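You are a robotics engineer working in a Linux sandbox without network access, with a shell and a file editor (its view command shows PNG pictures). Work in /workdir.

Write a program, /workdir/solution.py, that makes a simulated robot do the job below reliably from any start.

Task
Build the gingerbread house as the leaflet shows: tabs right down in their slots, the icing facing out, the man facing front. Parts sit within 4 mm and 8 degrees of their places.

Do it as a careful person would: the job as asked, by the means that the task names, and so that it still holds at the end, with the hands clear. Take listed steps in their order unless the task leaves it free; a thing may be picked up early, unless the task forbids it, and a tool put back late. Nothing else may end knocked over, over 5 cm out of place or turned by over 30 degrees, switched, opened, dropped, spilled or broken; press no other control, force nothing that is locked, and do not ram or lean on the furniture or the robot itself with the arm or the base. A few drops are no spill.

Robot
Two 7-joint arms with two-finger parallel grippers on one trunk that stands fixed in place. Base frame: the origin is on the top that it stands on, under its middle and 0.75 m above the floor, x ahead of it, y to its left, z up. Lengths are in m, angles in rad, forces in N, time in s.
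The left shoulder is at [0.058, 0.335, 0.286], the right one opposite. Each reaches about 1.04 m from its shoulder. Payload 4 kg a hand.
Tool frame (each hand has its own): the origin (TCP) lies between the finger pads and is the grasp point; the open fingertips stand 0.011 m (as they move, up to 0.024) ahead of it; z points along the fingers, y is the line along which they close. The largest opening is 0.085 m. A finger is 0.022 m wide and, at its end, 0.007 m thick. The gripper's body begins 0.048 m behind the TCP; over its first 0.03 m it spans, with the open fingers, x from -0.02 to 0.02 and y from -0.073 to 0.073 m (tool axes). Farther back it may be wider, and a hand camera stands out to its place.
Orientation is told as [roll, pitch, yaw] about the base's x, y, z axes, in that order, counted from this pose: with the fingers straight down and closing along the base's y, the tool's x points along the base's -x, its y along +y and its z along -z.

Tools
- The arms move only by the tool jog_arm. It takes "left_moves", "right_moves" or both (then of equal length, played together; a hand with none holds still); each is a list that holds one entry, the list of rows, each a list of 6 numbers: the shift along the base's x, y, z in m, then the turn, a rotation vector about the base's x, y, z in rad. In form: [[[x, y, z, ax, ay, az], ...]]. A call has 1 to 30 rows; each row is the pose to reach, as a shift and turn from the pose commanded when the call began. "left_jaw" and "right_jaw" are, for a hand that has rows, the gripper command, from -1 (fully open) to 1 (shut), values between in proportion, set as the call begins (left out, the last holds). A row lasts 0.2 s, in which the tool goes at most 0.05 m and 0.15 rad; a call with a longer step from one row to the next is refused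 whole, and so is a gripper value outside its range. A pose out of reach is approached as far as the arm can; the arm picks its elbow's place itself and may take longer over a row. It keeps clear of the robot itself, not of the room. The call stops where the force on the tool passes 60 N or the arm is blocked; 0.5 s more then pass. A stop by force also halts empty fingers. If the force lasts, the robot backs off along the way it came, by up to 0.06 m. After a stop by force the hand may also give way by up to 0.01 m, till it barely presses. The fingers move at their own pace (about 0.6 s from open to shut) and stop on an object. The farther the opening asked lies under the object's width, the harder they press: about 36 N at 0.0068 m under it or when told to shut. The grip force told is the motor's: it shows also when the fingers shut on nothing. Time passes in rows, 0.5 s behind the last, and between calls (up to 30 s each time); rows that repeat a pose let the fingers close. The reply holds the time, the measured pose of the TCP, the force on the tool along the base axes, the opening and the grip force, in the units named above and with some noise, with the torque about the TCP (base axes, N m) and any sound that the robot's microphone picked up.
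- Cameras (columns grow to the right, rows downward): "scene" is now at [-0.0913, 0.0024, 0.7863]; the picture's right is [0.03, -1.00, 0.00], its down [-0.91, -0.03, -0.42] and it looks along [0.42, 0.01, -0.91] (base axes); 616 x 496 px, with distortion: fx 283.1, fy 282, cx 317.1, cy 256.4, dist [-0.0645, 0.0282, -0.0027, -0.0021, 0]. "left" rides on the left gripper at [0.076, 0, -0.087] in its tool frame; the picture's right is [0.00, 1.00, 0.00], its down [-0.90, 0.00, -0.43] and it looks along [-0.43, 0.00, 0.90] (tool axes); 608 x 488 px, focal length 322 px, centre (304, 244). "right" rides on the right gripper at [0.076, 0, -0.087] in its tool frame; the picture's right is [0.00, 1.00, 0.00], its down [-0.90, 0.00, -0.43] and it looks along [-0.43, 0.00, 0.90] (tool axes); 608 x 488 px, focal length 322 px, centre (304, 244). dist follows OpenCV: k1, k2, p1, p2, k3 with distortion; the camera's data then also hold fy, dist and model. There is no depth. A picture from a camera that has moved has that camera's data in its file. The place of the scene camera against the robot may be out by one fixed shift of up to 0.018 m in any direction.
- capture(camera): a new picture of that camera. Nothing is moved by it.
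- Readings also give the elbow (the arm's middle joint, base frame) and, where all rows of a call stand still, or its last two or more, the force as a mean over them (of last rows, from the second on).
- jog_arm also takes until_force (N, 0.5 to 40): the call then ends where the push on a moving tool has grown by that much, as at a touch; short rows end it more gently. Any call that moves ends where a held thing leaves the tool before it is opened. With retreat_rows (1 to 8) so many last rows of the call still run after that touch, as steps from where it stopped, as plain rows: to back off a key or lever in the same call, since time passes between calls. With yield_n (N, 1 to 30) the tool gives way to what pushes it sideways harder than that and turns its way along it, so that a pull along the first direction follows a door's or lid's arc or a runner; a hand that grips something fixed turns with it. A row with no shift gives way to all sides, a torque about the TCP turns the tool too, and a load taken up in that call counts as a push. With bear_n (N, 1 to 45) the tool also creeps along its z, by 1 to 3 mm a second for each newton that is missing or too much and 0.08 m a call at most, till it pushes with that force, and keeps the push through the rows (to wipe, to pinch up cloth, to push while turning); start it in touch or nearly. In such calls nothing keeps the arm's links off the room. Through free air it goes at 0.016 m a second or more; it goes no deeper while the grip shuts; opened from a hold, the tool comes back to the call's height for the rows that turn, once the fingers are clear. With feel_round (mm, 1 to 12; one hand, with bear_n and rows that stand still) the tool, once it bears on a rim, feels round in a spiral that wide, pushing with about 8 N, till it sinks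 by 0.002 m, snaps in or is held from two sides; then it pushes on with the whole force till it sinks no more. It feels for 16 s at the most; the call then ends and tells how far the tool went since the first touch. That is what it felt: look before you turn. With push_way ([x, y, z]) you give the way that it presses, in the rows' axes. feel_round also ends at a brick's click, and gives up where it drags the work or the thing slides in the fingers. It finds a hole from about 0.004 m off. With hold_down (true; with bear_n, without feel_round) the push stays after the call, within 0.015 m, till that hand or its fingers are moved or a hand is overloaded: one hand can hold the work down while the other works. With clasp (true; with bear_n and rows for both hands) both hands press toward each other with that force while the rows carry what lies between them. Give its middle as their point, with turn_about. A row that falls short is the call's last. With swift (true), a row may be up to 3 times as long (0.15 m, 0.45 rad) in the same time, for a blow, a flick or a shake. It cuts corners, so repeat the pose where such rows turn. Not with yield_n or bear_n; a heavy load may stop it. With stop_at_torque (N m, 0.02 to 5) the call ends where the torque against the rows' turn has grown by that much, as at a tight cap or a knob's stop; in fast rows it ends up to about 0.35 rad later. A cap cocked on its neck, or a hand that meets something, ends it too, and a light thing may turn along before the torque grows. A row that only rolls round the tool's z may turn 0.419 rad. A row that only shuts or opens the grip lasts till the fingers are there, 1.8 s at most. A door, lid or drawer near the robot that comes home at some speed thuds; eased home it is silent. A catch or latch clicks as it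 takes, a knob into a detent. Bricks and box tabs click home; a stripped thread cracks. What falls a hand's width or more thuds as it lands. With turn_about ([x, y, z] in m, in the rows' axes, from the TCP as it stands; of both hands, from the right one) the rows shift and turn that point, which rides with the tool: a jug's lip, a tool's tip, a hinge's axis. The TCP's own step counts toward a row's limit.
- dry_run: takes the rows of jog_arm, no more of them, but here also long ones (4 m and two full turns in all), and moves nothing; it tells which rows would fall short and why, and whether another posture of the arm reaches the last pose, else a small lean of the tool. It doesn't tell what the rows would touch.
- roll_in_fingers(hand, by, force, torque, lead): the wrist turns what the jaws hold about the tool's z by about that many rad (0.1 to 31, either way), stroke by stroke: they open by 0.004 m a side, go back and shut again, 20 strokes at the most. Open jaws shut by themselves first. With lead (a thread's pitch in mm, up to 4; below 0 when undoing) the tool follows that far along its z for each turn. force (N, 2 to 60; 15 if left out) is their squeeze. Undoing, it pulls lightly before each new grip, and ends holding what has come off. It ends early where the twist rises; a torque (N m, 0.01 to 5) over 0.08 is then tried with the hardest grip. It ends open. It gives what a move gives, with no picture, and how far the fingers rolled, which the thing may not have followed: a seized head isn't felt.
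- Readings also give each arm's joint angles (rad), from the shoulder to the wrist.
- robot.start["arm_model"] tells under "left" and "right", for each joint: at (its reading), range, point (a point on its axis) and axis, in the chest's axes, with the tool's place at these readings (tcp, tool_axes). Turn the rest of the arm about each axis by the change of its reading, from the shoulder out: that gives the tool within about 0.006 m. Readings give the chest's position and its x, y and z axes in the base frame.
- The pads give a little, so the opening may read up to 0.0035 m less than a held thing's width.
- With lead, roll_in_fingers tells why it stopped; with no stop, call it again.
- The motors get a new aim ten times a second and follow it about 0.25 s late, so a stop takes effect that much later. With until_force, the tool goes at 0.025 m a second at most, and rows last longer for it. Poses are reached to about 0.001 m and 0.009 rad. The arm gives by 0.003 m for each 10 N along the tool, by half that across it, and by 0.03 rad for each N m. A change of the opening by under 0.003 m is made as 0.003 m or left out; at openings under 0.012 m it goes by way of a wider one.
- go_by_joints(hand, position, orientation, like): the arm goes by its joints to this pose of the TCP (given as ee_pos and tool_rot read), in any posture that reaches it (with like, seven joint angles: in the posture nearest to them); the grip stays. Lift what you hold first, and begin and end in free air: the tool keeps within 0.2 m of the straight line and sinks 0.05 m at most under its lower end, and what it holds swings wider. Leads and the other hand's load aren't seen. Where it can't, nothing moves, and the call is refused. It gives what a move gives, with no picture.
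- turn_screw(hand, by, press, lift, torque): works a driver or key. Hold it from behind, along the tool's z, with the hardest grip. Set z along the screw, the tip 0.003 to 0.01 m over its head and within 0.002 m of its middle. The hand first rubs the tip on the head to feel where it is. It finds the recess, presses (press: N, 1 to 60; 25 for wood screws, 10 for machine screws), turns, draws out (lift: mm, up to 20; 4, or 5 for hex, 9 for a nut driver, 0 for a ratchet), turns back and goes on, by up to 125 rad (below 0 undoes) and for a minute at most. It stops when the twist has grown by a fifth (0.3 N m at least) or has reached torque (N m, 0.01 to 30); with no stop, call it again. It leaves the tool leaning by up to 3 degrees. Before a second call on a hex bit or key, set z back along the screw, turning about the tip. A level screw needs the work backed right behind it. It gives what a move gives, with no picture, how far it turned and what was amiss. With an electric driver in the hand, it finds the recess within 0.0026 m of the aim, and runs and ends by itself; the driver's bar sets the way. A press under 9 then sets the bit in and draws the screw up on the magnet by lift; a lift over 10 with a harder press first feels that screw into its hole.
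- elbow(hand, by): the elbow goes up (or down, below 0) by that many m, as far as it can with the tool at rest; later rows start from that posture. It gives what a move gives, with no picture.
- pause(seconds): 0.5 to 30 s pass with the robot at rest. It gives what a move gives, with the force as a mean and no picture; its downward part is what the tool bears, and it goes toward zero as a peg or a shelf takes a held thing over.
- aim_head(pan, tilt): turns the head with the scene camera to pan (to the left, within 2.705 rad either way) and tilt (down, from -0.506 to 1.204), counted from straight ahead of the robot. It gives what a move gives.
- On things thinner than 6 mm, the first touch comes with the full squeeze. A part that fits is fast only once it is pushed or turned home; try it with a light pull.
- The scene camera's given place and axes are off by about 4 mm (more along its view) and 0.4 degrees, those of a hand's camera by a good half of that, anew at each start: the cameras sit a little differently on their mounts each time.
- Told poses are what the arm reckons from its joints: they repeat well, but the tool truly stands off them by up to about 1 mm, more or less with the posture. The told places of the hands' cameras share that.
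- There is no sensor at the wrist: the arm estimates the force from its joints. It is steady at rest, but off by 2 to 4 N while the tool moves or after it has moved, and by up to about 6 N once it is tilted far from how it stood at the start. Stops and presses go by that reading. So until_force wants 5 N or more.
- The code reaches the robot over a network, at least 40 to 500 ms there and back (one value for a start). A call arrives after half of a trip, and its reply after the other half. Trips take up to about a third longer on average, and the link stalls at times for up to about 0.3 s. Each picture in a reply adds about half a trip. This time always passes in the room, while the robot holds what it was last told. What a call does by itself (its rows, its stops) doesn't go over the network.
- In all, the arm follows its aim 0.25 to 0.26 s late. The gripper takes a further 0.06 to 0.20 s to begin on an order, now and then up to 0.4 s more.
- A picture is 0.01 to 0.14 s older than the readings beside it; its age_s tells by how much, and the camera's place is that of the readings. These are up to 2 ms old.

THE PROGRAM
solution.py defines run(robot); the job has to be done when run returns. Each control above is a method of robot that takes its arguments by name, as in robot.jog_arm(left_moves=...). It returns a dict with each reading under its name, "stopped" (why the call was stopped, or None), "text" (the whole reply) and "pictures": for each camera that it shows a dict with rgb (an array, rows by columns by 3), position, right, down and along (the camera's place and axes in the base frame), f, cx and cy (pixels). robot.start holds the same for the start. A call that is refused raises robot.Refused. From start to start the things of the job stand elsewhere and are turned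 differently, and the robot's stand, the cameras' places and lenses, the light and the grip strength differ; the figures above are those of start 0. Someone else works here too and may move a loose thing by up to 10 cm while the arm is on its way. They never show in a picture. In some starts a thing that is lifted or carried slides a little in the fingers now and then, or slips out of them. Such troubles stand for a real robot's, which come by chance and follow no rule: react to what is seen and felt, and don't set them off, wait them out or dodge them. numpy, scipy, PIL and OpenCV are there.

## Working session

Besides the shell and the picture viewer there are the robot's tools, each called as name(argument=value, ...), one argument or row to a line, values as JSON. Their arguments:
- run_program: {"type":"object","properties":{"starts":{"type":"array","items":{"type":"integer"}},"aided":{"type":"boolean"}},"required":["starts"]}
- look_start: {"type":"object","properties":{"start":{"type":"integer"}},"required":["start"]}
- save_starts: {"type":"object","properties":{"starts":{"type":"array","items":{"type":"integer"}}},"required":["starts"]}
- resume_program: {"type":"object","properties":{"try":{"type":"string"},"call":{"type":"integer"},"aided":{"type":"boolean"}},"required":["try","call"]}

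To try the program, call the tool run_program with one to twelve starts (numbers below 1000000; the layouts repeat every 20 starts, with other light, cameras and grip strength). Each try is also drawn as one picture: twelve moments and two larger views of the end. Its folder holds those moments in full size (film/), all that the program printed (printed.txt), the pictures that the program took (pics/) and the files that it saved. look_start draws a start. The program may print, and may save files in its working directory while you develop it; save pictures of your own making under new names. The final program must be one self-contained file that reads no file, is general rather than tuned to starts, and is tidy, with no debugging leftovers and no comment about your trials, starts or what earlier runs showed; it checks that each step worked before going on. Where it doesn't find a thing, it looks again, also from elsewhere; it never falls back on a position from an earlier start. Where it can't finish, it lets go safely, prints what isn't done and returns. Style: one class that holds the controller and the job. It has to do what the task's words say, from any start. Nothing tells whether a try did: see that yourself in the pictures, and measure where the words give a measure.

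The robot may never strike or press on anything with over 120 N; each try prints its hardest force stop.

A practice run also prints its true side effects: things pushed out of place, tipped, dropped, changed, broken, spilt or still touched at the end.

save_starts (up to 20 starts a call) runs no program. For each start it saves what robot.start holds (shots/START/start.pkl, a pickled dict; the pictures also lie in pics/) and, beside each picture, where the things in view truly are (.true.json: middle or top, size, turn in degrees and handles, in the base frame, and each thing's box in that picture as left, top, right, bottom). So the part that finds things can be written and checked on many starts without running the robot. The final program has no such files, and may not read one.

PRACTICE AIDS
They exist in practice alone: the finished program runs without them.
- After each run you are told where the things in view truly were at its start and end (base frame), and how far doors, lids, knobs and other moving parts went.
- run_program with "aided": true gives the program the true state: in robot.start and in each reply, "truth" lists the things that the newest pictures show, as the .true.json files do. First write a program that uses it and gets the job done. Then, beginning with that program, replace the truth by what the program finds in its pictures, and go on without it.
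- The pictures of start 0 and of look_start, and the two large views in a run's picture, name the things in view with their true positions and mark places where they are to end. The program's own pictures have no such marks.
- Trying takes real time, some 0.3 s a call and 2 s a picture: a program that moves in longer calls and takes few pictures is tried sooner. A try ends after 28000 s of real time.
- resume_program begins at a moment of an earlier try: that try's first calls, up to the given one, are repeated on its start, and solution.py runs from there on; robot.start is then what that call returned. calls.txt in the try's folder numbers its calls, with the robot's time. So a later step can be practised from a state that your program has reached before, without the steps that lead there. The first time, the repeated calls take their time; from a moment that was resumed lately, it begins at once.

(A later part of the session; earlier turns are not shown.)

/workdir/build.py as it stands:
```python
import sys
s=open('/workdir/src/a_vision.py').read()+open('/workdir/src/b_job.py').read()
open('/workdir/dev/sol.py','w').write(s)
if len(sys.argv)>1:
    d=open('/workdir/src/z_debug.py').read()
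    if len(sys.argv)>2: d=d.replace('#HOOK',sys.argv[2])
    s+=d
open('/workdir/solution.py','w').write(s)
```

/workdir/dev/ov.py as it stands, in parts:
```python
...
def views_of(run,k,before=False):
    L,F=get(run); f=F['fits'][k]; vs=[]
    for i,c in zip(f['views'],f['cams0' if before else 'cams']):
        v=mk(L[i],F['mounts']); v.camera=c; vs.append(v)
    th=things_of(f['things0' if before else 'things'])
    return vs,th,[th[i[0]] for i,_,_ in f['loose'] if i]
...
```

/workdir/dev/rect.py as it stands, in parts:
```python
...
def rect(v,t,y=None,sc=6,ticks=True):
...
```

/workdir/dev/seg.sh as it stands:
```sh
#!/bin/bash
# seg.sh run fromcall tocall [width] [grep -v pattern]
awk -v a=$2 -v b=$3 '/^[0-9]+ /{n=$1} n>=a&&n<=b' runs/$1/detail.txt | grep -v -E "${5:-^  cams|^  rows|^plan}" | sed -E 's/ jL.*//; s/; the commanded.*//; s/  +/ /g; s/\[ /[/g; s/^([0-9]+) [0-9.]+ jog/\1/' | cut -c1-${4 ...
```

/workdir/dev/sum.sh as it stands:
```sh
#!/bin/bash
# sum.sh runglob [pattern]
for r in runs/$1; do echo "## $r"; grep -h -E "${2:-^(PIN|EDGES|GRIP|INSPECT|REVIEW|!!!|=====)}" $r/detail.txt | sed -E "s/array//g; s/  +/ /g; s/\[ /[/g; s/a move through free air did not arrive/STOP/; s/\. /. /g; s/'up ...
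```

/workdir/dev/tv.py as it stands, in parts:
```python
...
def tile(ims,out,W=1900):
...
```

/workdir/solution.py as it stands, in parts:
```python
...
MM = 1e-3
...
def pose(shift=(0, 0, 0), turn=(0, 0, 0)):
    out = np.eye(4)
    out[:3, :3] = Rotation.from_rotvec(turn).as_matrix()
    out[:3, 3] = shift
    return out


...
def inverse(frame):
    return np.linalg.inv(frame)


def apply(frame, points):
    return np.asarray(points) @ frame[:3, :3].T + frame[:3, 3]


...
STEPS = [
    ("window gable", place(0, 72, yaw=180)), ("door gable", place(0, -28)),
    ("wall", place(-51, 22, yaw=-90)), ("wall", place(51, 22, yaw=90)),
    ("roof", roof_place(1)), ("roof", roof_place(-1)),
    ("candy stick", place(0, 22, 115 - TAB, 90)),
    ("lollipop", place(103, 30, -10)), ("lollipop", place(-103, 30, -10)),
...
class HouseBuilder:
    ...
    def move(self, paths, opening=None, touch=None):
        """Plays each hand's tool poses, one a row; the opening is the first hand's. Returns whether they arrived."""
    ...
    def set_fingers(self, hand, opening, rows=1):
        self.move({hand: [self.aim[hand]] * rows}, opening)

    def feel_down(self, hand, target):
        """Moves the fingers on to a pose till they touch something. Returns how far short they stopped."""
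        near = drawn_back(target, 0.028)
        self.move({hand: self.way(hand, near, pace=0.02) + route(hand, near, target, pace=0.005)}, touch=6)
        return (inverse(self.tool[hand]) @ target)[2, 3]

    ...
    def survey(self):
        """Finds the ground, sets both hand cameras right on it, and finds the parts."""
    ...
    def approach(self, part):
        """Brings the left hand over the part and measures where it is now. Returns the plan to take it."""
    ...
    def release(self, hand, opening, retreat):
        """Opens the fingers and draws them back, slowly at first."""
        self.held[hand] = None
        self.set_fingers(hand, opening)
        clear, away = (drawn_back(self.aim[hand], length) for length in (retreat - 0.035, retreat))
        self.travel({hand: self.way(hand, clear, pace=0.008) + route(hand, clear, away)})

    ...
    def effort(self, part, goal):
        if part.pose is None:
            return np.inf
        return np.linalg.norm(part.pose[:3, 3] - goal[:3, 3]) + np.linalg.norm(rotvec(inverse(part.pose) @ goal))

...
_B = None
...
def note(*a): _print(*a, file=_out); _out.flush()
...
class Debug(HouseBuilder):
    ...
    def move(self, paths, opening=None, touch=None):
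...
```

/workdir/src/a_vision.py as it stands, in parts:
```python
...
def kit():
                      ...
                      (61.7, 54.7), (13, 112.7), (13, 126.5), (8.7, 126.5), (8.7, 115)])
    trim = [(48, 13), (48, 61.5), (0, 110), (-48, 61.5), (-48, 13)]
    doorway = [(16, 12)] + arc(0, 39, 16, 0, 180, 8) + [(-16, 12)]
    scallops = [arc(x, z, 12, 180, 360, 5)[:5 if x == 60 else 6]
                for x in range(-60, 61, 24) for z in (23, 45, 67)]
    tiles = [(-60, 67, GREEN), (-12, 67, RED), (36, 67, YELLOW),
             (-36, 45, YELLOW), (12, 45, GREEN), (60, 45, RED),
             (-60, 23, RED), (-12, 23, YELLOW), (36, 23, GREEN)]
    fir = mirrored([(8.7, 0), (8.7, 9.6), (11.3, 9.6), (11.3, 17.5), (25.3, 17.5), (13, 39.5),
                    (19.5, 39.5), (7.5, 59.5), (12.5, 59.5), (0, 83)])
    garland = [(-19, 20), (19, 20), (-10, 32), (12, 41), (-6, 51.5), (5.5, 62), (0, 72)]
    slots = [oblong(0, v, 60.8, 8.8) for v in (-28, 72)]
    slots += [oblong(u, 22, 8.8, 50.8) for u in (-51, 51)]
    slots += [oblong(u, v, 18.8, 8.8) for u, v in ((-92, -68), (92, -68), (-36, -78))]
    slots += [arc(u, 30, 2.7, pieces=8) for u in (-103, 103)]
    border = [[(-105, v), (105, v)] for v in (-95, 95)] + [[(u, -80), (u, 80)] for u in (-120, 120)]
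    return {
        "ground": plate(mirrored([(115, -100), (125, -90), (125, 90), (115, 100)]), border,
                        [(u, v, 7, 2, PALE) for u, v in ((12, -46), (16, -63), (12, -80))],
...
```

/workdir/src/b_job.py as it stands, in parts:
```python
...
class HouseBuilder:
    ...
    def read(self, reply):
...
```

```bash
cd /workdir && dev/sum.sh "016_start123" | head -80
```

```text
## runs/016_start123
===== lollipop call 21
GRIP lollipop left 1 0.0095 5.4
!!! FORCED DROP lollipop 8 9
!!! lollipop: STOP
INSPECT lollipop 2.8 4.9 m 0.75/109
GRIP lollipop left 1 0.01 2.5
INSPECT lollipop 3.0 5.1 m 0.70/105
GRIP lollipop left 1 0.01 1.4
INSPECT lollipop 3.0 5.4 m 0.68/103
GRIP lollipop left 5 0.0095 5.3
INSPECT lollipop 3.1 5.5 m 0.64/103
GRIP lollipop left 1 0.01 2.8
INSPECT lollipop 3.0 5.2 m 0.64/104
GRIP lollipop left 1 0.01 1.9
INSPECT lollipop 0.6 0.6 m 0.70/106
===== fir call 91
GRIP fir left 1 0.0077 7.9
!!! FORCED DROP fir 1 11
!!! fir: STOP
!!! fir: it is not in the hand
PIN 0 fir m 0.51/178 (([-281., -149., 28.]), ([-0. , 0.01, 1. ])) TRUE [-0.06 0.36 -0.52] 45.0 0 1.2
GRIP fir left 1 0.0077 8.9
!!! fir: it does not go into its place
INSPECT fir 1.4 1.7 m 0.48/201
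===== fir call 163
GRIP fir left 3 0.0071 9.2
!!! FORCED DROP fir 4 9
!!! fir: STOP
!!! fir: it is not in the hand
PIN 1 fir m 0.35/753 (([179., -55., -10.]), ([0.03, 1. , -0.02])) TRUE [0.49 -0.07 0.07] 47.0 90 1.7
EDGES fir left [0. 0. 19.] offers False gap 5.1 cost 7.2
GRIP fir left 1 0.05 7.5
PIN 2 fir m 0.44/522 (([40., -159., -4.]), ([-0.25, 0.97, -0.03])) TRUE [0.42 -0.92 -0.43] 43.0 89 1.5
EDGES fir right [0. 0. 19.] offers True gap 3.8 cost 1.9
GRIP fir right 1 0.0503 5.6
PIN 3 fir m 0.34/39 (([-18., -124., 215.]), ([-0. , 0.02, 1. ])) TRUE [-0.63 -0.17 -2.23] 9.0 1 0.1
GRIP fir left 1 0.0077 9.8
!!! fir: it does not go into its place
!!! fir: it does not go into its place
!!! fir: it does not go into its place
!!! fir: it does not go into its place
!!! fir: it does not go into its place
!!! Not done: fir
REVIEW fir 1.4 1.7 m 0.45/557 TRUE [-0.49 -0.1 -1.68] 45.0 0
REVIEW lollipop 0.6 0.3 m 0.64/359 TRUE [-0.38 0.53 -0.31] 45.0 0
```

```bash
cd /workdir && dev/seg.sh 016_start123 120 163 170; echo ......; grep -n "===== fir" runs/016_start123/detail.txt; grep -n "does not go" runs/016_start123/detail.txt
```

```text
120 9 r [-260.3 -499.8 249.7] F [-1.8, -0.9, 1.0] w 0.0852 0.0 
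121 26 l [-280.5 -150.4 119.2] F [-0.2, -0.5, 0.2] w 0.0184 0.0 
 fit 95 [40] fir m 0.80/117 moved [-0.02 -0.36 -0.01 -0.11 0.06 2.14] at [-280.69 -148.87 -13.17 0.6 0.17 0.23]
 fit 96 [40] fir m 0.79/116 moved [-0.02 -0.36 -0.01 -0.11 0.06 2.15] at [-280.69 -148.87 -13.17 0.6 0.17 0.23]
123 8 lU [-281. -149.7 64.8] F [-0.1, 1.7, 1.1] w 0.0184 0.0 
124 2 l [-281. -149.7 64.7] F [-0.1, 1.7, 1.7] w 0.0077 8.9 
GRIP fir left 1 0.0077 8.9
125 3 l [-280.3 -149.6 85. ] F [-1.3, 0.5, 0.0] w 0.0077 9.2 
126 13 l [-92.8 -67.9 86.4] F [0.2, -0.4, 0.0] w 0.0077 9.0 
 fit 98 [41, 42] fir m 0.50/138 moved [-0.22 -0.28 2.33 -0.26 -0. -0.02] off [-0.71 -0.57 19.99 -0.16 0.16 -0.17]
 fit 99 [41, 42] fir m 0.46/127 moved [-0.48 -0.36 2.52 -0.22 -0.27 0.03] off [-0.98 -0.66 20.17 -0.13 -0.11 -0.11]
 fit 100 [41, 42] fir m 0.41/121 moved [-0.35 -0.34 0.21 -0.28 1.7 -0.06] off [-0.56 -0.64 20.19 -0.19 -4.14 -0.22]
 fit 101 [41, 42] fir m 0.41/120 moved [-0.56 -0.45 0.35 -0.07 1.94 0.09] off [-0.79 -0.74 20.31 0.01 -3.9 -0.06]
129 7 lU [-92.5 -68.5 67.4] F [-0.4, -1.4, 3.9] w 0.0077 9.5 
 fit 103 [43, 44] fir m 0.54/132 moved [-0.71 0.04 0.64 0.16 0.41 0.11] off [-0.97 -0.99 1.61 -0.11 0.57 -0.05]
 fit 104 [43, 44] fir m 0.54/130 moved [-0.55 0.05 0.65 0.16 -0.95 0.08] off [-0.81 -0.98 1.62 -0.12 -0.79 -0.08]
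 fit 105 [43, 44] fir m 0.55/133 moved [-0.74 0.04 -1.34 0.16 0.46 0.11] off [-1. -1. 1.63 -0.11 0.62 -0.06]
 fit 106 [43, 44] fir m 0.52/125 moved [-0.6 0.04 -1.31 0.15 -0.4 0.08] off [-0.86 -0.99 1.65 -0.12 -0.24 -0.08]
132 3 l [-91.5 -67.5 87.4] F [-0.2, 0.1, 1.0] w 0.0077 9.1 
133 9 l [-92.1 -67.6 83.4] F [-0.6, -1.6, 0.8] w 0.0077 9.3 
 fit 108 [45, 46] fir m 0.49/133 moved [0.17 -0.37 -0.15 -0.13 -1.1 0.05] off [0.31 -0.46 17.2 0.03 -1.11 0.38]
 fit 109 [45, 46] fir m 0.46/126 moved [-0.03 -0.38 -0.19 -0.14 -1.23 0.03] off [0.11 -0.46 17.16 0.02 -1.24 0.36]
 fit 110 [45, 46] fir m 0.45/125 moved [0.32 -0.37 -0.22 -0.09 1.48 0.04] off [0.49 -0.45 17.24 0.08 -2.52 0.37]
 fit 111 [45, 46] fir m 0.46/132 moved [0.23 -0.38 -0.22 -0.11 1.59 0.05] off [0.39 -0.47 17.24 0.06 -2.41 0.37]
136 7 lU [-91.5 -67.8 67.3] F [-1.2, -0.3, 5.4] w 0.0077 9.2 
 fit 113 [47, 48] fir m 0.50/119 moved [-0.4 0.31 0.31 0.25 0.05 0.06] off [-0.3 -0.31 1.83 0.12 -0.38 -0.16]
 fit 114 [47, 48] fir m 0.51/122 moved [-0.38 0.32 0.31 0.25 0.04 0.05] off [-0.28 -0.31 1.83 0.13 -0.38 -0.16]
 fit 115 [47, 48] fir m 0.44/108 moved [-0.44 0.25 0.33 0.25 2.33 0.02] off [-0.34 -0.38 1.93 0.12 -2.09 -0.21]
 fit 116 [47, 48] fir m 0.40/102 moved [-1.51 0.23 0.64 0.29 1.97 0.02] off [-1.43 -0.39 2.15 0.15 -2.45 -0.2 ]
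139 3 l [-90.9 -66.7 87. ] F [-1.7, 0.2, 0.4] w 0.0077 9.2 
140 9 l [-90.4 -67.9 82.9] F [1.0, 0.4, -0.1] w 0.0077 8.9 
 fit 118 [49, 50] fir m 0.49/132 moved [-0.12 -0.46 0.03 -0.23 0.09 0.02] off [-0.02 -1.28 17.19 -0.24 0.16 -0.05]
 fit 119 [49, 50] fir m 0.50/138 moved [-0.23 -0.48 0.05 -0.23 0.14 0.03] off [-0.13 -1.3 17.21 -0.23 0.22 -0.04]
 fit 120 [49, 50] fir m 0.48/131 moved [-0.13 -0.47 0.08 -0.2 2.03 0.03] off [-0.03 -1.29 17.23 -0.21 0.11 -0.04]
 fit 121 [49, 50] fir m 0.49/136 moved [-0.22 -0.49 0.07 -0.22 2.07 0.03] off [-0.12 -1.31 17.22 -0.23 0.15 -0.05]
143 6 lU [-91.3 -67. 67. ] F [-0.8, 0.5, 1.6] w 0.0077 9.0 stopped in row 6 (left hand): the force on the tool changed by as much as was asked; the c
 fit 123 [51, 52] fir m 0.45/107 moved [-0.14 0.44 0.13 0.24 0.08 -0. ] off [-0.74 0.11 1.81 0.02 0.25 -0.04]
 fit 124 [51, 52] fir m 0.47/114 moved [-0.06 0.45 0.13 0.23 0.03 -0.01] off [-0.66 0.11 1.81 0.01 0.19 -0.05]
 fit 125 [51, 52] fir m 0.47/114 moved [1.02 0.47 -0.43 0.19 -1.8 0.05] off [-1.6 0.13 1.58 0. 4.36 0.01]
 fit 126 [51, 52] fir m 0.45/109 moved [1.18 0.47 -0.46 0.2 -2.52 0.06] off [-1.45 0.14 1.53 0.01 3.65 0.02]
146 3 l [-90.3 -67. 89.8] F [1.7, 0.7, -0.2] w 0.0077 9.3 
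147 9 l [-89.9 -67.4 83.5] F [-0.8, 1.1, 0.6] w 0.0077 9.1 
 fit 128 [53, 54] fir m 0.50/132 moved [0.66 -0.02 0.05 0.03 -0.51 0.06] off [1.36 -0.33 18.13 0.14 -0.56 0.02]
 fit 129 [53, 54] fir m 0.49/132 moved [0.62 -0.05 0.05 -0.02 -0.48 0.05] off [1.32 -0.36 18.13 0.09 -0.52 0.01]
 fit 130 [53, 54] fir m 0.51/135 moved [0.69 -0.03 0.09 0.06 1.38 0.07] off [1.38 -0.34 18.19 0.17 -0.66 0.02]
 fit 131 [53, 54] fir m 0.46/127 moved [0.49 -0.06 0.1 0.02 1.52 0.05] off [1.18 -0.37 18.19 0.12 -0.52 0. ]
150 6 lU [-91. -67. 66.7] F [-1.1, 0.4, 5.8] w 0.0077 9.7 
 fit 133 [55, 56] fir m 0.44/105 moved [-0.66 0.17 0.63 0.12 0.26 0.04] off [-0.7 0.43 1.9 0.49 0. 0.06]
 fit 134 [55, 56] fir m 0.44/105 moved [-0.52 0.15 0.63 0.11 0.19 0.02] off [-0.56 0.42 1.9 0.49 -0.07 0.04]
 fit 135 [55, 56] fir m 0.44/105 moved [1.21 0.16 -1.45 0.12 -0.36 0.05] off [-0.84 0.44 1.86 0.5 1.38 0.07]
 fit 136 [55, 56] fir m 0.43/104 moved [1.32 0.14 -1.36 0.11 -1.71 0.04] off [-0.73 0.42 1.95 0.49 0.03 0.06]
153 3 l [-90.1 -66.8 86. ] F [-0.3, -0.5, 0.8] w 0.0077 9.2 
!!! fir: it does not go into its place
154 9 l [-90.1 -67.5 82.7] F [-1.3, -1.6, -0.7] w 0.0077 9.0 
 fit 138 [57, 58] fir m 0.48/128 moved [-0.23 -0.46 -0.26 -0.26 0.43 -0. ] off [-0.1 -1.08 17.35 -0.24 0.53 0.07]
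 fit 139 [57, 58] fir m 0.49/131 moved [-0.26 -0.54 -0.26 -0.29 0.46 -0. ] off [-0.13 -1.16 17.35 -0.27 0.57 0.07]
 fit 140 [57, 58] fir m 0.41/116 moved [-0.1 -0.45 -0.35 -0.15 1.62 0.02] off [-0.01 -1.07 17.32 -0.15 -2.28 0.1 ]
 fit 141 [57, 58] fir m 0.41/118 moved [-0.08 -0.49 -0.35 -0.14 1.24 0.03] off [0. -1.11 17.32 -0.14 -2.66 0.11]
157 6 lU [-91.1 -66.8 66.4] F [-1.1, 0.0, 1.9] w 0.0077 8.9 stopped in row 6 (left hand): the force on the tool changed by as much as was asked; the c
 fit 143 [59, 60] fir m 0.43/103 moved [-0.19 0.33 0.48 0.14 -0.01 -0.01] off [-0.86 0.35 1.36 0.36 0.13 0.05]
 fit 144 [59, 60] fir m 0.44/106 moved [-0.06 0.33 0.48 0.17 -0.09 -0.01] off [-0.72 0.35 1.36 0.39 0.06 0.05]
 fit 145 [59, 60] fir m 0.46/110 moved [-0.11 0.32 -1.48 0.13 0.69 0. ] off [-0.77 0.34 1.4 0.35 0.84 0.06]
 fit 146 [59, 60] fir m 0.43/103 moved [-0.07 0.32 -1.34 0.17 -0.26 0.01] off [-0.73 0.33 1.54 0.38 -0.12 0.06]
160 1 l [-91.1 -67. 66.4] F [-0.8, -0.3, 1.2] w 0.0224 0.1 
161 5 l [-89.9 -67. 127.3] F [-0.2, 0.2, 0.9] w 0.0224 0.1 
 fit 147 [61, 62] ground m 0.77/1024 moved [0.05 -0.01 1.15 -0. 0.22 -0. ] at [0.05 1.15 -5.99 -90. 0.17 -0.17]
 fit 148 [61, 62] fir m 0.48/201 moved [-0.7 -0.59 1.28 -0.29 1.39 1.01] off [-0.7 -0.59 1.28 -0.29 1.39 1.01]
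 fit 149 [61, 62] fir m 0.52/216 moved [-0.77 -0.7 1.35 -0.29 1.42 0.86] off [-0.77 -0.7 1.35 -0.29 1.42 0.86]
INSPECT fir 1.4 1.7 m 0.48/201
 TRUTH gingerbread fir [0.48 0.3 -0.63] 45.0 0 [0.016, 0.1]
===== fir call 163
......
187:===== fir call 91
301:===== fir call 163
281:!!! fir: it does not go into its place
445:!!! fir: it does not go into its place
498:!!! fir: it does not go into its place
551:!!! fir: it does not go into its place
604:!!! fir: it does not go into its place
657:!!! fir: it does not go into its place
```

```bash
cd /workdir && cat dev/rect.py dev/ov.py; grep -h -A1 "INSPECT fir" runs/01[45]_*/detail.txt | head -40; grep -h "fir m" runs/015_*/detail.txt | grep " off " | awk '{print}' | grep -E "off \[ *-?[0-9.]+ +-?[0-9.]+ +-?[0-2]\.[0-9]* " | cut -c1-150 | head -20
```

```text
import sys; sys.path.insert(0,'/workdir/dev')
from ov import *
def rect(v,t,y=None,sc=6,ticks=True):
    y=t.shape.low[1]/MM if y is None else y
    lo,hi=np.floor(t.shape.low/MM-6),np.ceil(t.shape.high/MM+6)
    xs=np.arange(lo[0],hi[0],1/sc); zs=np.arange(hi[2],lo[2],-1/sc)
    P=np.stack([*np.broadcast_arrays(xs[None],np.array([[y]]),zs[:,None])],-1)*MM
    uv=project(v.lens,apply(inverse(v.camera)@t.pose,P)).astype(np.float32)
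    im=cv2.remap(v.rgb[:,:,::-1],uv,None,cv2.INTER_CUBIC); im=(255*(im/255)**.7).astype(np.uint8)
    e=t.shape.edges; e=e[e[:,1]<-1*MM] if y<0 else e[e[:,1]>1*MM]
    for p in e[:,:3]/MM: cv2.circle(im,(int((p[0]-lo[0])*sc*16),int((hi[2]-p[2])*sc*16)),20,(255,0,0),-1,cv2.LINE_AA,4)
    if ticks:
        for z in range(0,int(hi[2]),10): cv2.putText(im,'-%d'%z,(0,int((hi[2]-z)*sc)+4),0,.35,(255,255,255))
        for x in range(-70,71,10): cv2.putText(im,'|%d'%x,(int((x-lo[0])*sc)-2,12),0,.35,(255,255,255))
    return im
if __name__=='__main__':
    ims=[]
    for k in (48,56):
        vs,th,lo=views_of('011_start109',k); fit(vs[1:],th,[(lo[0],lo[0].pose,np.repeat((.001,.01),3))],wobble=(1e-5,1e-5),reach=3); ims.append(rect(vs[1],lo[0],sc=4))
    L=load('008_start8'); N=nominal()
    for i,k in ((7,4),(8,4),(11,6),(12,6)):
        v=mk(L[i]); t=nominal()[k]; fit([v],[t],[(t,t.pose,np.array([.004,.004,.002,.003,.003,.003]))],wobble=(1e-5,1e-5),reach=10)
        print(six(inverse(N[k].pose)@t.pose),t.match); ims.append(rect(v,t,sc=6))
    tile(ims,'/tmp/a.png',1450)
"""usage: ov.py out.png scale crop run:fit[:viewpos] ...  -> overlays of the loose thing(s) of logged fits"""
import sys; sys.path.insert(0,'/workdir/dev')
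from tv import *
def things_of(snap):
    out=[]
    for s in snap:
        sh=KIT.get(s['name']) or plate(oblong(0,s['size'][5]/MM/2,2*s['size'][3]/MM,s['size'][5]/MM),thickness=24)
        out.append(Record(name=s['name'],shape=sh,pose=s['pose']))
    return out
_c={}
def get(run):
    if run not in _c: _c[run]=load(run),pickle.load(open(f'/workdir/runs/{run}/fits.pkl','rb'))
    return _c[run]
def views_of(run,k,before=False):
    L,F=get(run); f=F['fits'][k]; vs=[]
    for i,c in zip(f['views'],f['cams0' if before else 'cams']):
        v=mk(L[i],F['mounts']); v.camera=c; vs.append(v)
    th=things_of(f['things0' if before else 'things'])
    return vs,th,[th[i[0]] for i,_,_ in f['loose'] if i]
if __name__=='__main__':
    ims=[]
    for a in sys.argv[4:]:
        p=a.split(':'); vs,th,lo=views_of(p[0],int(p[1]))
        for v in ([vs[int(p[2])]] if len(p)>2 else vs):
            ims.append(overlay(v,th,lo or None,int(sys.argv[2]),int(sys.argv[3]) or None))
    tile(ims,sys.argv[1],1500)
INSPECT fir 0.9 1.1 m 0.57/277
  TRUTH gingerbread fir [-0.91  0.71 -1.01] 45.0 0 [0.016, 0.1]
--
INSPECT fir 1.3 2.2 m 0.59/254
  TRUTH gingerbread fir [-0.84 -0.47 -1.01] -135.0 0 [0.016, 0.1]
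--
INSPECT fir 1.3 2.2 m 0.63/281
  TRUTH gingerbread fir [ 0.05 -0.09 -0.02] 45.0 0 [0.016, 0.1]
--
INSPECT fir 0.7 1.4 m 0.60/261
  TRUTH gingerbread fir [ 0.15 -0.11 -0.15] -135.0 0 [0.016, 0.1]
--
INSPECT fir 1.0 2.1 m 0.68/307
  TRUTH gingerbread fir [ 0.2   0.88 -1.03] 45.0 0 [0.016, 0.1]
--
INSPECT fir 1.0 1.2 m 0.62/263
  TRUTH gingerbread fir [ 0.05  0.25 -1.18] -135.0 0 [0.016, 0.1]
```

```bash
cd /workdir && python3 build.py && cat > dev/t15.py <<'E'
import sys; sys.path.insert(0,'/workdir/dev')
from rect import *
ims=[]
for run,k in (('016_start123',98),('016_start123',143),('016_start123',148)):
    vs,th,lo=views_of(run,k)
    ims.append(rect(vs[1],lo[0],sc=7))
tile(ims,'/tmp/a.png',1450)
E
python3 dev/t15.py
```

```text
(no output)
```

View /tmp/a.png

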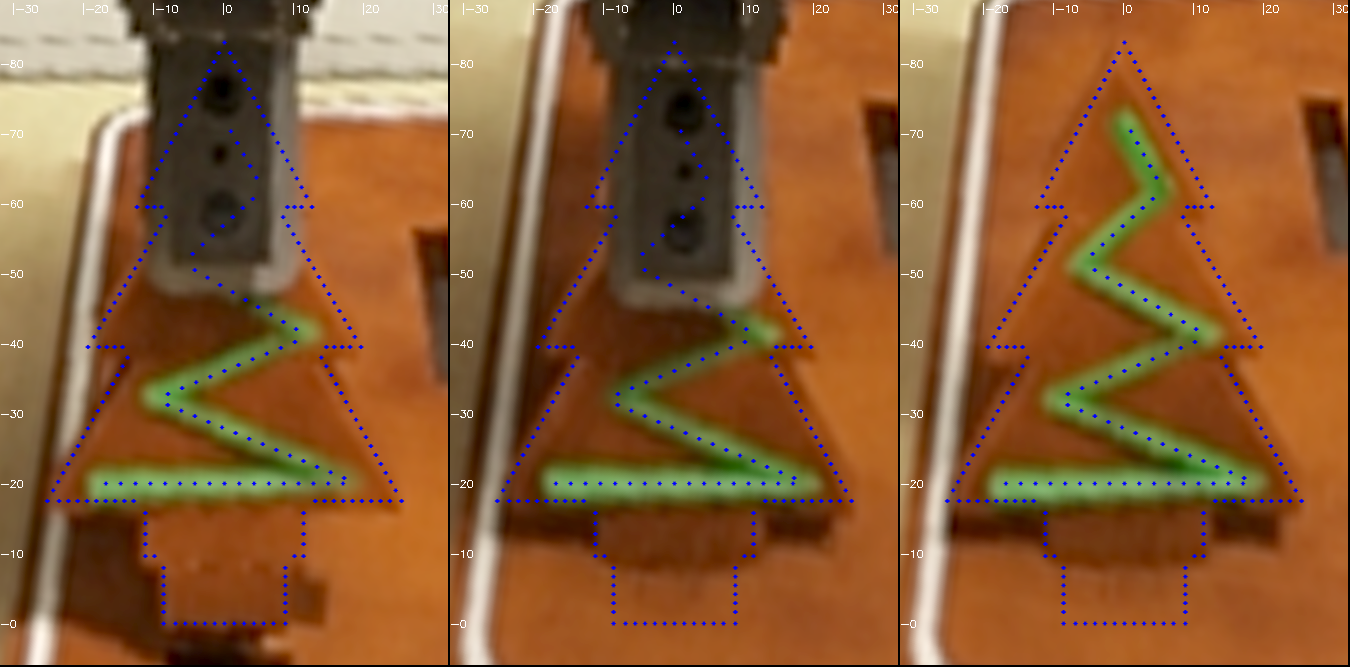

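```bash
cd /workdir && python3 - <<'E'
import re
p='src/a_vision.py'; s=open(p).read()
s=s.replace('''(11.3, 17.5), (25.3, 17.5), (13, 39.5),
                    (19.5, 39.5), (7.5, 59.5), (12.5, 59.5), (0, 83)])''','''(11.3, 18.3), (25.3, 18.3), (13, 40.5),
                    (19.5, 40.5), (7.5, 60.5), (12.5, 60.5), (0, 84)])''')
s=s.replace("garland = [(-19, 20), (19, 20), (-10, 32), (12, 41), (-6, 51.5), (5.5, 62), (0, 72)]","garland = [(-19, 21.2), (19, 21.2), (-10, 33.2), (12, 42.4), (-6.5, 52.7), (5.5, 63.4), (0, 73.2)]")
open(p,'w').write(s)
E
cat dev/hook3.py; head -c 1500 runs/016_start121/calls.txt; grep -h -B4 "^GRIP" runs/016_*/detail.txt | grep -E "^[0-9]+ |^GRIP" | sed -E 's/ jL.*//; s/  +/ /g' | awk '/^GRIP/{ if ($2!="lollipop") {print p3; print p2; print p1; print $0}} {p3=p2;p2=p1;p1=$0}' | cut -c1-130 | head -120
```

```text
def exp():
    B = _B; B.robot.limit = 1500; B.find_parts(B.survey(B.find_ground()))
    rng = np.random.default_rng(int(B.site[0, 3] * 1e7))
    P = lambda n: sorted([p for p in B.parts if p.name == n], key=lambda p: np.linalg.norm(p.pose[:3, 3] - B.site[:3, 3]))
    G = dict(STEPS[::-1]); still = lambda n, o=None: B.move([B.aim['left']] * n, opening=o)
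    def cycle(tag, frm, ask):
        still(1, frm * MM); still(2, ask * MM); a = (B.opening['left'] * 1000, B.squeeze)
        B.read(B.robot.pause(seconds=1)); note('EXPG', tag, frm, ask, '%.1f/%.1f' % a, '%.1f/%.1f' % (B.opening['left'] * 1000, B.squeeze)); return B.squeeze
    for frm in (18, 12):
        for ask in (7.5, 7.3, 7.1, 7.0, 6.9, 6.7, 6.4, 6.1, 5.7): cycle('air', frm, ask)
    for p, pairs in ((P('wall')[0], [(18, 7.13), (12, 7.13), (12, 7.13), (18, 7.13), (12, 6.98), (12, 6.98), (18, 6.98), (12, 6.98), (12, 6.9), (12, 6.98)]),
                     (P('wall')[1], [(12, 7.3), (12, 6.98), (10.5, 6.98), (10.5, 7.13), (12, 6.98), (12, 7.05), (12, 7.05), (12, 6.85)]),
                     (P('door gable')[0], [(18, 5.7), (18, 5.7), (18, 6.0), (12, 5.7), (12, 6.0), (18, 5.4)]),
                     (P('window gable')[0], [(30, 5.7), (30, 6.2), (30, 7.0), (30, 6.5)])):
        p.goal = G[p.name]; plan = B.approach(p); t = plan.start @ plan.grip; p.goal = None
        B.move(B.way('left', drawn_back(t, .028), pace=.02) + route('left', drawn_back(t, .028), t, pace=.005), touch=6)
        for frm, ask in pairs:
            if cycle(p.name, frm, ask) > 14: break
        still(1, .018); B.travel(B.way('left', drawn_back(t, .06), pace=.015))
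    p = P('lollipop')[0]; p.goal = G['lollipop']; B.take(p); B.set_down(p); end = p.end
    grip = p.hold.frame @ DOWN @ inverse(PINCH)
    grip = min((grip, turned(Z, 180) @ grip), key=lambda g: np.linalg.norm(rotvec(inverse(end @ g) @ B.aim['left'])))
    home = end @ grip; head = np.array([0, 0, .0598]); piv = end @ pose((0, 0, .0045))
    def lean():
        views = [B.look(h) for h in HANDS]
        gs = [piv @ pose(turn=np.array([x, y, 0]) * DEG) @ inverse(piv) @ end for x, y in [(0, 0)] + arc(0, 0, 5.5, pieces=8)[1:]]
        best = None
        for g in gs:
            p.pose = g; _fit([Record(**vars(v)) for v in views], B.things(), [(p, piv, np.array([.3 * MM, .3 * MM, MM, 3 * DEG, 3 * DEG, 4 * DEG]))], [B.ground], reach=5)
            if best is None or p.hits > best[0]: best = p.hits, p.pose
        p.pose = best[1]; t = [t for t in B.truth if t['name'] == 'lollipop' and np.linalg.norm(np.array(t['centre'][:2]) - end[:2, 3]) < .03]
        return (apply(inverse(end) @ p.pose, head) - head) * (1, 1, 0), t and (t[0]['tilt'], t[0]['yaw'])
    at = lambda d, h=0: end @ pose(np.array(d) + h * Z) @ grip
    def down(d, o): B.travel(B.way('left', at(d, .03), pace=.02) + route('left', at(d, .03), at(d), pace=.008), opening=o)
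    def up(d): B.travel(B.way('left', at(d, .025), pace=.008) + route('left', at(d, .025), at(0 * Z, .06), pace=.02))
    d, t = lean()
    for k in range(24):
        if np.linalg.norm(d) < .003:
            a = rng.uniform(0, 7); e = np.array([np.cos(a), np.sin(a), 0]) * .004
            down(d, .024); still(2, .0093); B.travel(B.way('left', at(e), pace=.002)); still(1, .024); up(e); d, t = lean()
            if np.linalg.norm(d) < .003: continue
        how = 'ACBAC'[k % 5] if k < 99 else 'A'; sq = 0
        if how in 'AB':
            down(d, .024); still(2, .0093); sq = B.squeeze; B.travel(B.way('left', home, pace=.0015) + [home] * 2)
            if how == 'A': still(6, .0128)
            still(1, .024); up(0 * Z)
        else:
            n = np.sign(d[1]) * Y if abs(d[1]) > .7 * abs(d[0]) else np.sign(d[0]) * X; e = unit(d) * .0005
            if n[1]: off, free, o = -n * (.0123 - .005), n * .0073, .024; how += 'y'
            else: off, free, o = n * .025, n * .005, .002; how += 'x'
            B.travel(B.way('left', at(d + off + free, .03), pace=.02), opening=o); down(d + off + free, o)
            B.travel(B.way('left', at(d + off + .001 * n), pace=.002) + route('left', at(d + off + .001 * n), at(e + off), pace=.001) + [at(e + off)] * 3 + route('left', at(e + off), at(e + off + free), pace=.002))
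            up(e + off + free); still(1, .024)
        B.read(B.robot.pause(seconds=2)); was = d; d, t = lean(); later = ''
        if np.linalg.norm(d) < .003: B.read(B.robot.pause(seconds=10)); d2, later = lean(); later = (d2[:2] * 1000, later); d1, d = d, d2
        else: d1 = d
        note('EXPL', how, was[:2] * 1000, 'sq', sq, '->', d1[:2] * 1000, t, *later)
        if not t: break
_B.build = exp
1 1.1 s jog_arm
2 2.4 s aim_head
3 2.7 s capture
4 11.2 s go_by_joints
5 11.5 s capture
6 22.0 s go_by_joints
7 23.9 s jog_arm
8 24.2 s capture
9 27.2 s jog_arm
10 27.4 s capture
11 30.1 s jog_arm
12 30.4 s capture
13 33.5 s jog_arm
14 33.8 s capture
15 34.1 s capture
16 37.8 s jog_arm
17 38.1 s capture
18 38.5 s capture
19 42.2 s jog_arm
20 42.4 s capture
21 42.7 s capture
22 58.9 s jog_arm
23 65.9 s jog_arm
24 66.2 s capture
25 69.3 s jog_arm
26 70.7 s jog_arm
27 72.0 s jog_arm
28 75.9 s jog_arm
29 76.2 s capture
30 76.6 s capture
31 81.3 s jog_arm
32 82.5 s jog_arm
33 83.6 s jog_arm
34 87.8 s jog_arm
35 88.0 s capture
36 88.3 s capture
37 93.0 s jog_arm
38 93.2 s capture
39 93.5 s capture
40 95.7 s jog_arm
41 96.0 s capture
42 96.3 s capture
43 97.8 s jog_arm
44 99.5 s jog_arm
45 103.1 s jog_arm
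46 103.3 s capture
47 103.7 s capture
48 107.5 s jog_arm
49 110.3 s jog_arm
50 110.6 s capture
51 113.8 s jog_arm
52 115.2 s jog_arm
53 116.3 s jog_arm
54 117.9 s jog_arm
55 119.3 s jog_arm
56 122.2 s jog_arm
57 124.1 s jog_arm
58 125.3 s jog_arm
59 127.5 s jog_arm
60 127.8 s capture
61 128.2 s capture
62 130.8 s jog_arm
63 131.1 s capture
64 131.5 s capture
65 133.2 s jog_arm
66 135.1 s jog_arm
67 135.3 s capture
68 135.7 s capture
69 139.3 s jog_arm
70 141.8 s jog_arm
71 142.1 s capture
72 145.4 s jog_arm
73 146.9 s jog_arm
74 148.1 s jog_arm
75 149.5 s jog_arm
76 150.6 s jog_arm
77 152.0 s jog_arm
78 153.2 s jog_arm
79 155.0 s jog_arm
80 156.3 s jog_arm
81 157.9 s jog_arm
82 159
25 69.3 jog 8 lU [229.9 -15. 55.4] F [-1.2, -1.1, 2.9] w 0.018 0.1 
26 70.7 jog 2 l [229.9 -15.2 56.1] F [-1.4, -1.1, 2.8] w 0.0076 5.4 
GRIP wall left 1 0.0076 5.4
52 115.2 jog 2 l [ 279.5 -139.6 64.9] F [-0.6, 0.6, 2.8] w 0.0072 27.7 
53 116.3 jog 1 l [ 279.5 -139.6 64.9] F [-0.7, 0.6, 2.7] w 0.0124 0.0 
54 117.9 jog 2 l [ 279.5 -139.6 64.9] F [-0.7, 0.8, 3.1] w 0.0072 8.9 
GRIP fir left 3 0.0072 8.9
77 152.0 jog 2 l [229.8 90.6 55.5] F [-1.0, -1.4, 2.3] w 0.0064 1.4 
78 153.2 jog 1 l [229.8 90.6 55.5] F [-0.9, -1.1, 2.7] w 0.0124 0.0 
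79 155.0 jog 2 l [229.8 90.6 55.5] F [-0.7, -1.4, 2.2] w 0.0064 4.9 
GRIP wall left 7 0.0064 4.9
109 204.3 jog 7 lU [154. 51.1 5.2] F [0.0, 0.2, 3.4] w 0.0732 0.1 
110 205.2 jog 1 l [155.7 51.5 8.7] F [-0.8, 0.0, 0.8] w 0.0732 0.0 
111 206.8 jog 2 l [155.5 51.2 9.7] F [-1.4, 1.3, 3.6] w 0.0604 5.7 
GRIP wall left 1 0.0604 5.7
142 265.8 jog 2 r [ -44.6 -118.6 10.5] F [-0.2, 1.1, 1.0] w 0.0484 2.1 
143 267.0 jog 1 r [ -44.6 -118.6 10.5] F [0.0, 1.2, 0.8] w 0.0552 0.0 
144 268.4 jog 2 r [ -44.6 -118.6 10.6] F [-0.3, 1.0, 1.2] w 0.048 4.4 
GRIP wall right 5 0.048 4.4
GRIP wall right 5 0.048 4.4
153 296.0 jog 8 lU [ -60. -100.9 219.7] F [-0.8, 0.2, 1.8] w 0.0176 0.0 
154 297.6 jog 2 l [ -59.7 -101.2 220.2] F [-0.3, 0.5, 1.7] w 0.0072 4.9 
GRIP wall left 1 0.0072 4.9
GRIP lollipop left 1 0.01 1.9
95 151.8 jog 8 lU [-279.3 -149.4 64.7] F [1.2, 0.2, 0.6] w 0.0177 0.1 
96 153.0 jog 2 l [-280.1 -149.4 66. ] F [2.0, 0.0, 1.3] w 0.0077 7.9 
GRIP fir left 1 0.0077 7.9
GRIP fir left 1 0.0077 7.9
123 197.6 jog 8 lU [-281. -149.7 64.8] F [-0.1, 1.7, 1.1] w 0.0184 0.0 
124 198.9 jog 2 l [-281. -149.7 64.7] F [-0.1, 1.7, 1.7] w 0.0077 8.9 
GRIP fir left 1 0.0077 8.9
168 250.6 jog 2 l [ 281.2 -140.6 64.9] F [1.2, 0.8, 1.6] w 0.0071 27.6 
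169 251.6 jog 1 l [ 281.3 -140.6 66. ] F [1.6, 1.3, 1.0] w 0.0124 0.1 
170 252.7 jog 2 l [ 281.3 -140.4 65.6] F [1.6, 0.8, 2.4] w 0.0071 9.2 
GRIP fir left 3 0.0071 9.2
200 298.2 jog 7 lU [180.1 -77.4 4.4] F [-1.5, -0.9, 1.6] w 0.0624 0.5 stopped in row 7 (left hand): the force on the tool changed 
201 298.9 jog 1 l [180. -77.2 7.9] F [-0.7, -1.3, 0.2] w 0.0624 0.1 
202 300.1 jog 2 l [180. -77.2 8.1] F [-0.7, -1.4, 0.8] w 0.05 7.5 
GRIP fir left 1 0.05 7.5
229 343.7 jog 7 rU [ 36. -181.8 11.8] F [-4.0, -2.0, 1.2] w 0.0632 0.8 stopped in row 7 (right hand): the force on the tool change
230 344.5 jog 1 r [ 34.2 -181.8 15.2] F [-1.9, -1.8, 0.7] w 0.0632 0.0 
231 345.6 jog 2 r [ 34. -181.8 15.2] F [-2.2, -2.0, 1.0] w 0.0503 5.6 
GRIP fir right 1 0.0503 5.6
GRIP fir right 1 0.0503 5.6
239 364.0 jog 8 lU [ -18.2 -124.4 251.2] F [-1.4, 0.9, 1.1] w 0.0184 0.0 
240 365.6 jog 2 l [ -18.1 -124.3 251.2] F [-1.7, 0.6, 1.2] w 0.0077 9.8 
GRIP fir left 1 0.0077 9.8
GRIP fir left 1 0.0077 9.8
25 67.7 jog 8 lU [-280.1 -151.1 64.6] F [0.0, -0.2, 0.1] w 0.0176 0.0 
26 69.0 jog 2 l [-280.3 -150.7 65. ] F [-0.2, 0.5, 0.3] w 0.0076 6.3 
GRIP fir left 1 0.0076 6.3
GRIP fir left 1 0.0076 6.3
53 119.1 jog 8 lU [-279. -151. 64.1] F [0.8, -1.2, 0.9] w 0.0176 0.1 
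54 120.4 jog 2 l [-279. -151. 63.8] F [0.7, -1.4, 0.7] w 0.0076 6.7 
GRIP fir left 1 0.0076 6.7
GRIP fir left 1 0.0076 6.7
69 142.7 jog 8 lU [230.4 -15. 55.9] F [-0.7, -1.0, 0.4] w 0.0184 0.0 
70 144.0 jog 2 l [230.4 -15.1 56.2] F [-0.1, -1.9, 0.5] w 0.0076 8.1 
GRIP wall left 1 0.0076 8.1
109 209.8 jog 2 r [ 71.6 168. 40.4] F [-0.4, 0.7, 0.1] w 0.0472 0.0 
110 210.9 jog 1 r [ 71.6 168. 40.4] F [-0.4, 0.8, 0.1] w 0.0565 0.1 
111 212.2 jog 2 r [ 71.6 168. 40.4] F [-0.4, 0.7, 0.1] w 0.0454 0.1 
GRIP wall right 7 0.0454 0.1
135 256.2 jog 7 lU [118.8 -15.1 14.3] F [-0.4, -1.3, -0.4] w 0.0731 0.0 
136 257.1 jog 1 l [119.6 -14.7 18.3] F [-1.7, -1.4, -1.4] w 0.0731 0.0 
137 258.4 jog 2 l [120. -14.8 18.4] F [-1.2, -1.3, -1.4] w 0.0605 6.2 
GRIP wall left 1 0.0605 6.2
GRIP wall left 1 0.0605 6.2
25 61.8 jog 8 lU [-195.1 -150.2 45.1] F [1.3, 0.6, 0.2] w 0.0532 0.1 
26 63.0 jog 2 l [-194.7 -150.2 46. ] F [0.4, -0.3, 0.6] w 0.0428 4.0 
GRIP man left 1 0.0428 4.0
56 110.6 jog 7 lU [-212.9 -119.3 17.5] F [0.7, -1.1, 0.9] w 0.0464 0.0 stopped in row 7 (left hand): the force on the tool changed
57 111.4 jog 1 l [-214.7 -119.1 19.6] F [1.7, -1.1, -0.3] w 0.0464 0.0 
58 112.9 jog 2 l [-214.7 -119.1 19.7] F [1.6, -1.4, -0.3] w 0.0345 10.9 
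GRIP man left 1 0.0345 10.9
85 160.0 jog 7 rU [-120.3 -135.2 8.1] F [-2.3, -0.3, 6.5] w 0.0464 0.9 
86 160.9 jog 1 r [-120.7 -135.1 8.8] F [-1.5, 0.0, 1.7] w 0.0464 0.0 
87 162.3 jog 2 r [-120.5 -134.9 9.6] F [-2.5, -0.8, 4.0] w 0.0345 11.2 
GRIP man right 1 0.0345 11.2
128 246.7 jog 7 rU [-125.5 -183.9 8.4] F [-1.2, -1.5, 2.8] w 0.0464 0.6 stopped in row 7 (right hand): the force on the tool chang
129 247.6 jog 1 r [-125.7 -183.7 10.6] F [-1.6, -1.6, 1.1] w 0.0464 0.1 
130 249.3 jog 2 r [-125.6 -183.8 10.8] F [-1.5, -1.6, 1.2] w 0.0345 11.9 
GRIP man right 1 0.0345 11.9
143 273.1 jog 2 l [ -24. -130.2 235.4] F [2.9, -0.3, 0.1] w 0.04 0.3 
144 274.2 jog 1 l [ -24. -130.2 235.4] F [2.6, -0.5, 0.2] w 0.048 0.1 
145 275.4 jog 2 l [ -24. -130.2 235.4] F [3.0, -0.6, 0.2] w 0.04 2.0 
GRIP man left 7 0.04 2.0
```

```bash
cd /workdir && cat > dev/hook5.py <<'E'
def exp():
    B = _B; B.robot.limit = 1500; B.survey(); rng = B.luck; G = dict(STEPS[::-1])
    parts = [p for p in B.parts if p.name in ('wall', 'fir', 'door gable', 'window gable')]
    for i in rng.permutation(len(parts))[:5]:
        p = parts[i]; p.goal = G[p.name]
        if p.name in ('wall', 'fir'): p.goal = min((g for n, g in STEPS if n == p.name), key=lambda g: B.effort(p, B.site @ g))
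        plan = B.approach(p); t = plan.start @ plan.grip; p.goal = None
        B.feel_down('left', t); width = 8.0; jumps = 0
        for k in range(16):
            off, frm, under = rng.choice([-1.5, -.7, 0, 0, .7, 1.5]), rng.choice([.9, 4, 10]), rng.choice([2.3, 2.8, 3.3])
            if frm < 1: B.set_fingers('left', .013)
            B.move({'left': [t @ pose(off * MM * Y)]}, (width + frm) * MM); t0 = B.robot.last['t']; w0 = B.opening['left']; f0 = np.array(B.robot.last['left_ft_force'])
            B.set_fingers('left', (width - under) * MM, rows=2); f1 = np.array(B.robot.last['left_ft_force'])
            note('EXPG', p.name.split()[0], *np.round(apply(inverse(B.site), p.pose[:3, 3])[:2] * 1000), k, 'width', width, 'off', off, 'frm', frm, 'under', under, 'w0 %.1f' % (w0 * 1000), 'w %.1f' % (B.opening['left'] * 1000), 'N', B.squeeze['left'], 'dt %.2f' % (B.robot.last['t'] - t0), 'side %.1f' % ((f1 - f0) @ t[:3, 1]))
            if B.opening['left'] < (width - .7) * MM:
                jumps += 1; width = round(B.opening['left'] * 1000 + .3, 1)
                if jumps == 2: break
        B.release('left', .018, .06)
_B.build = exp
E
python3 build.py debug "$(sed '2,$s/^/    /' dev/hook5.py)" && python3 -m py_compile solution.py
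```

```text
(no output)
```

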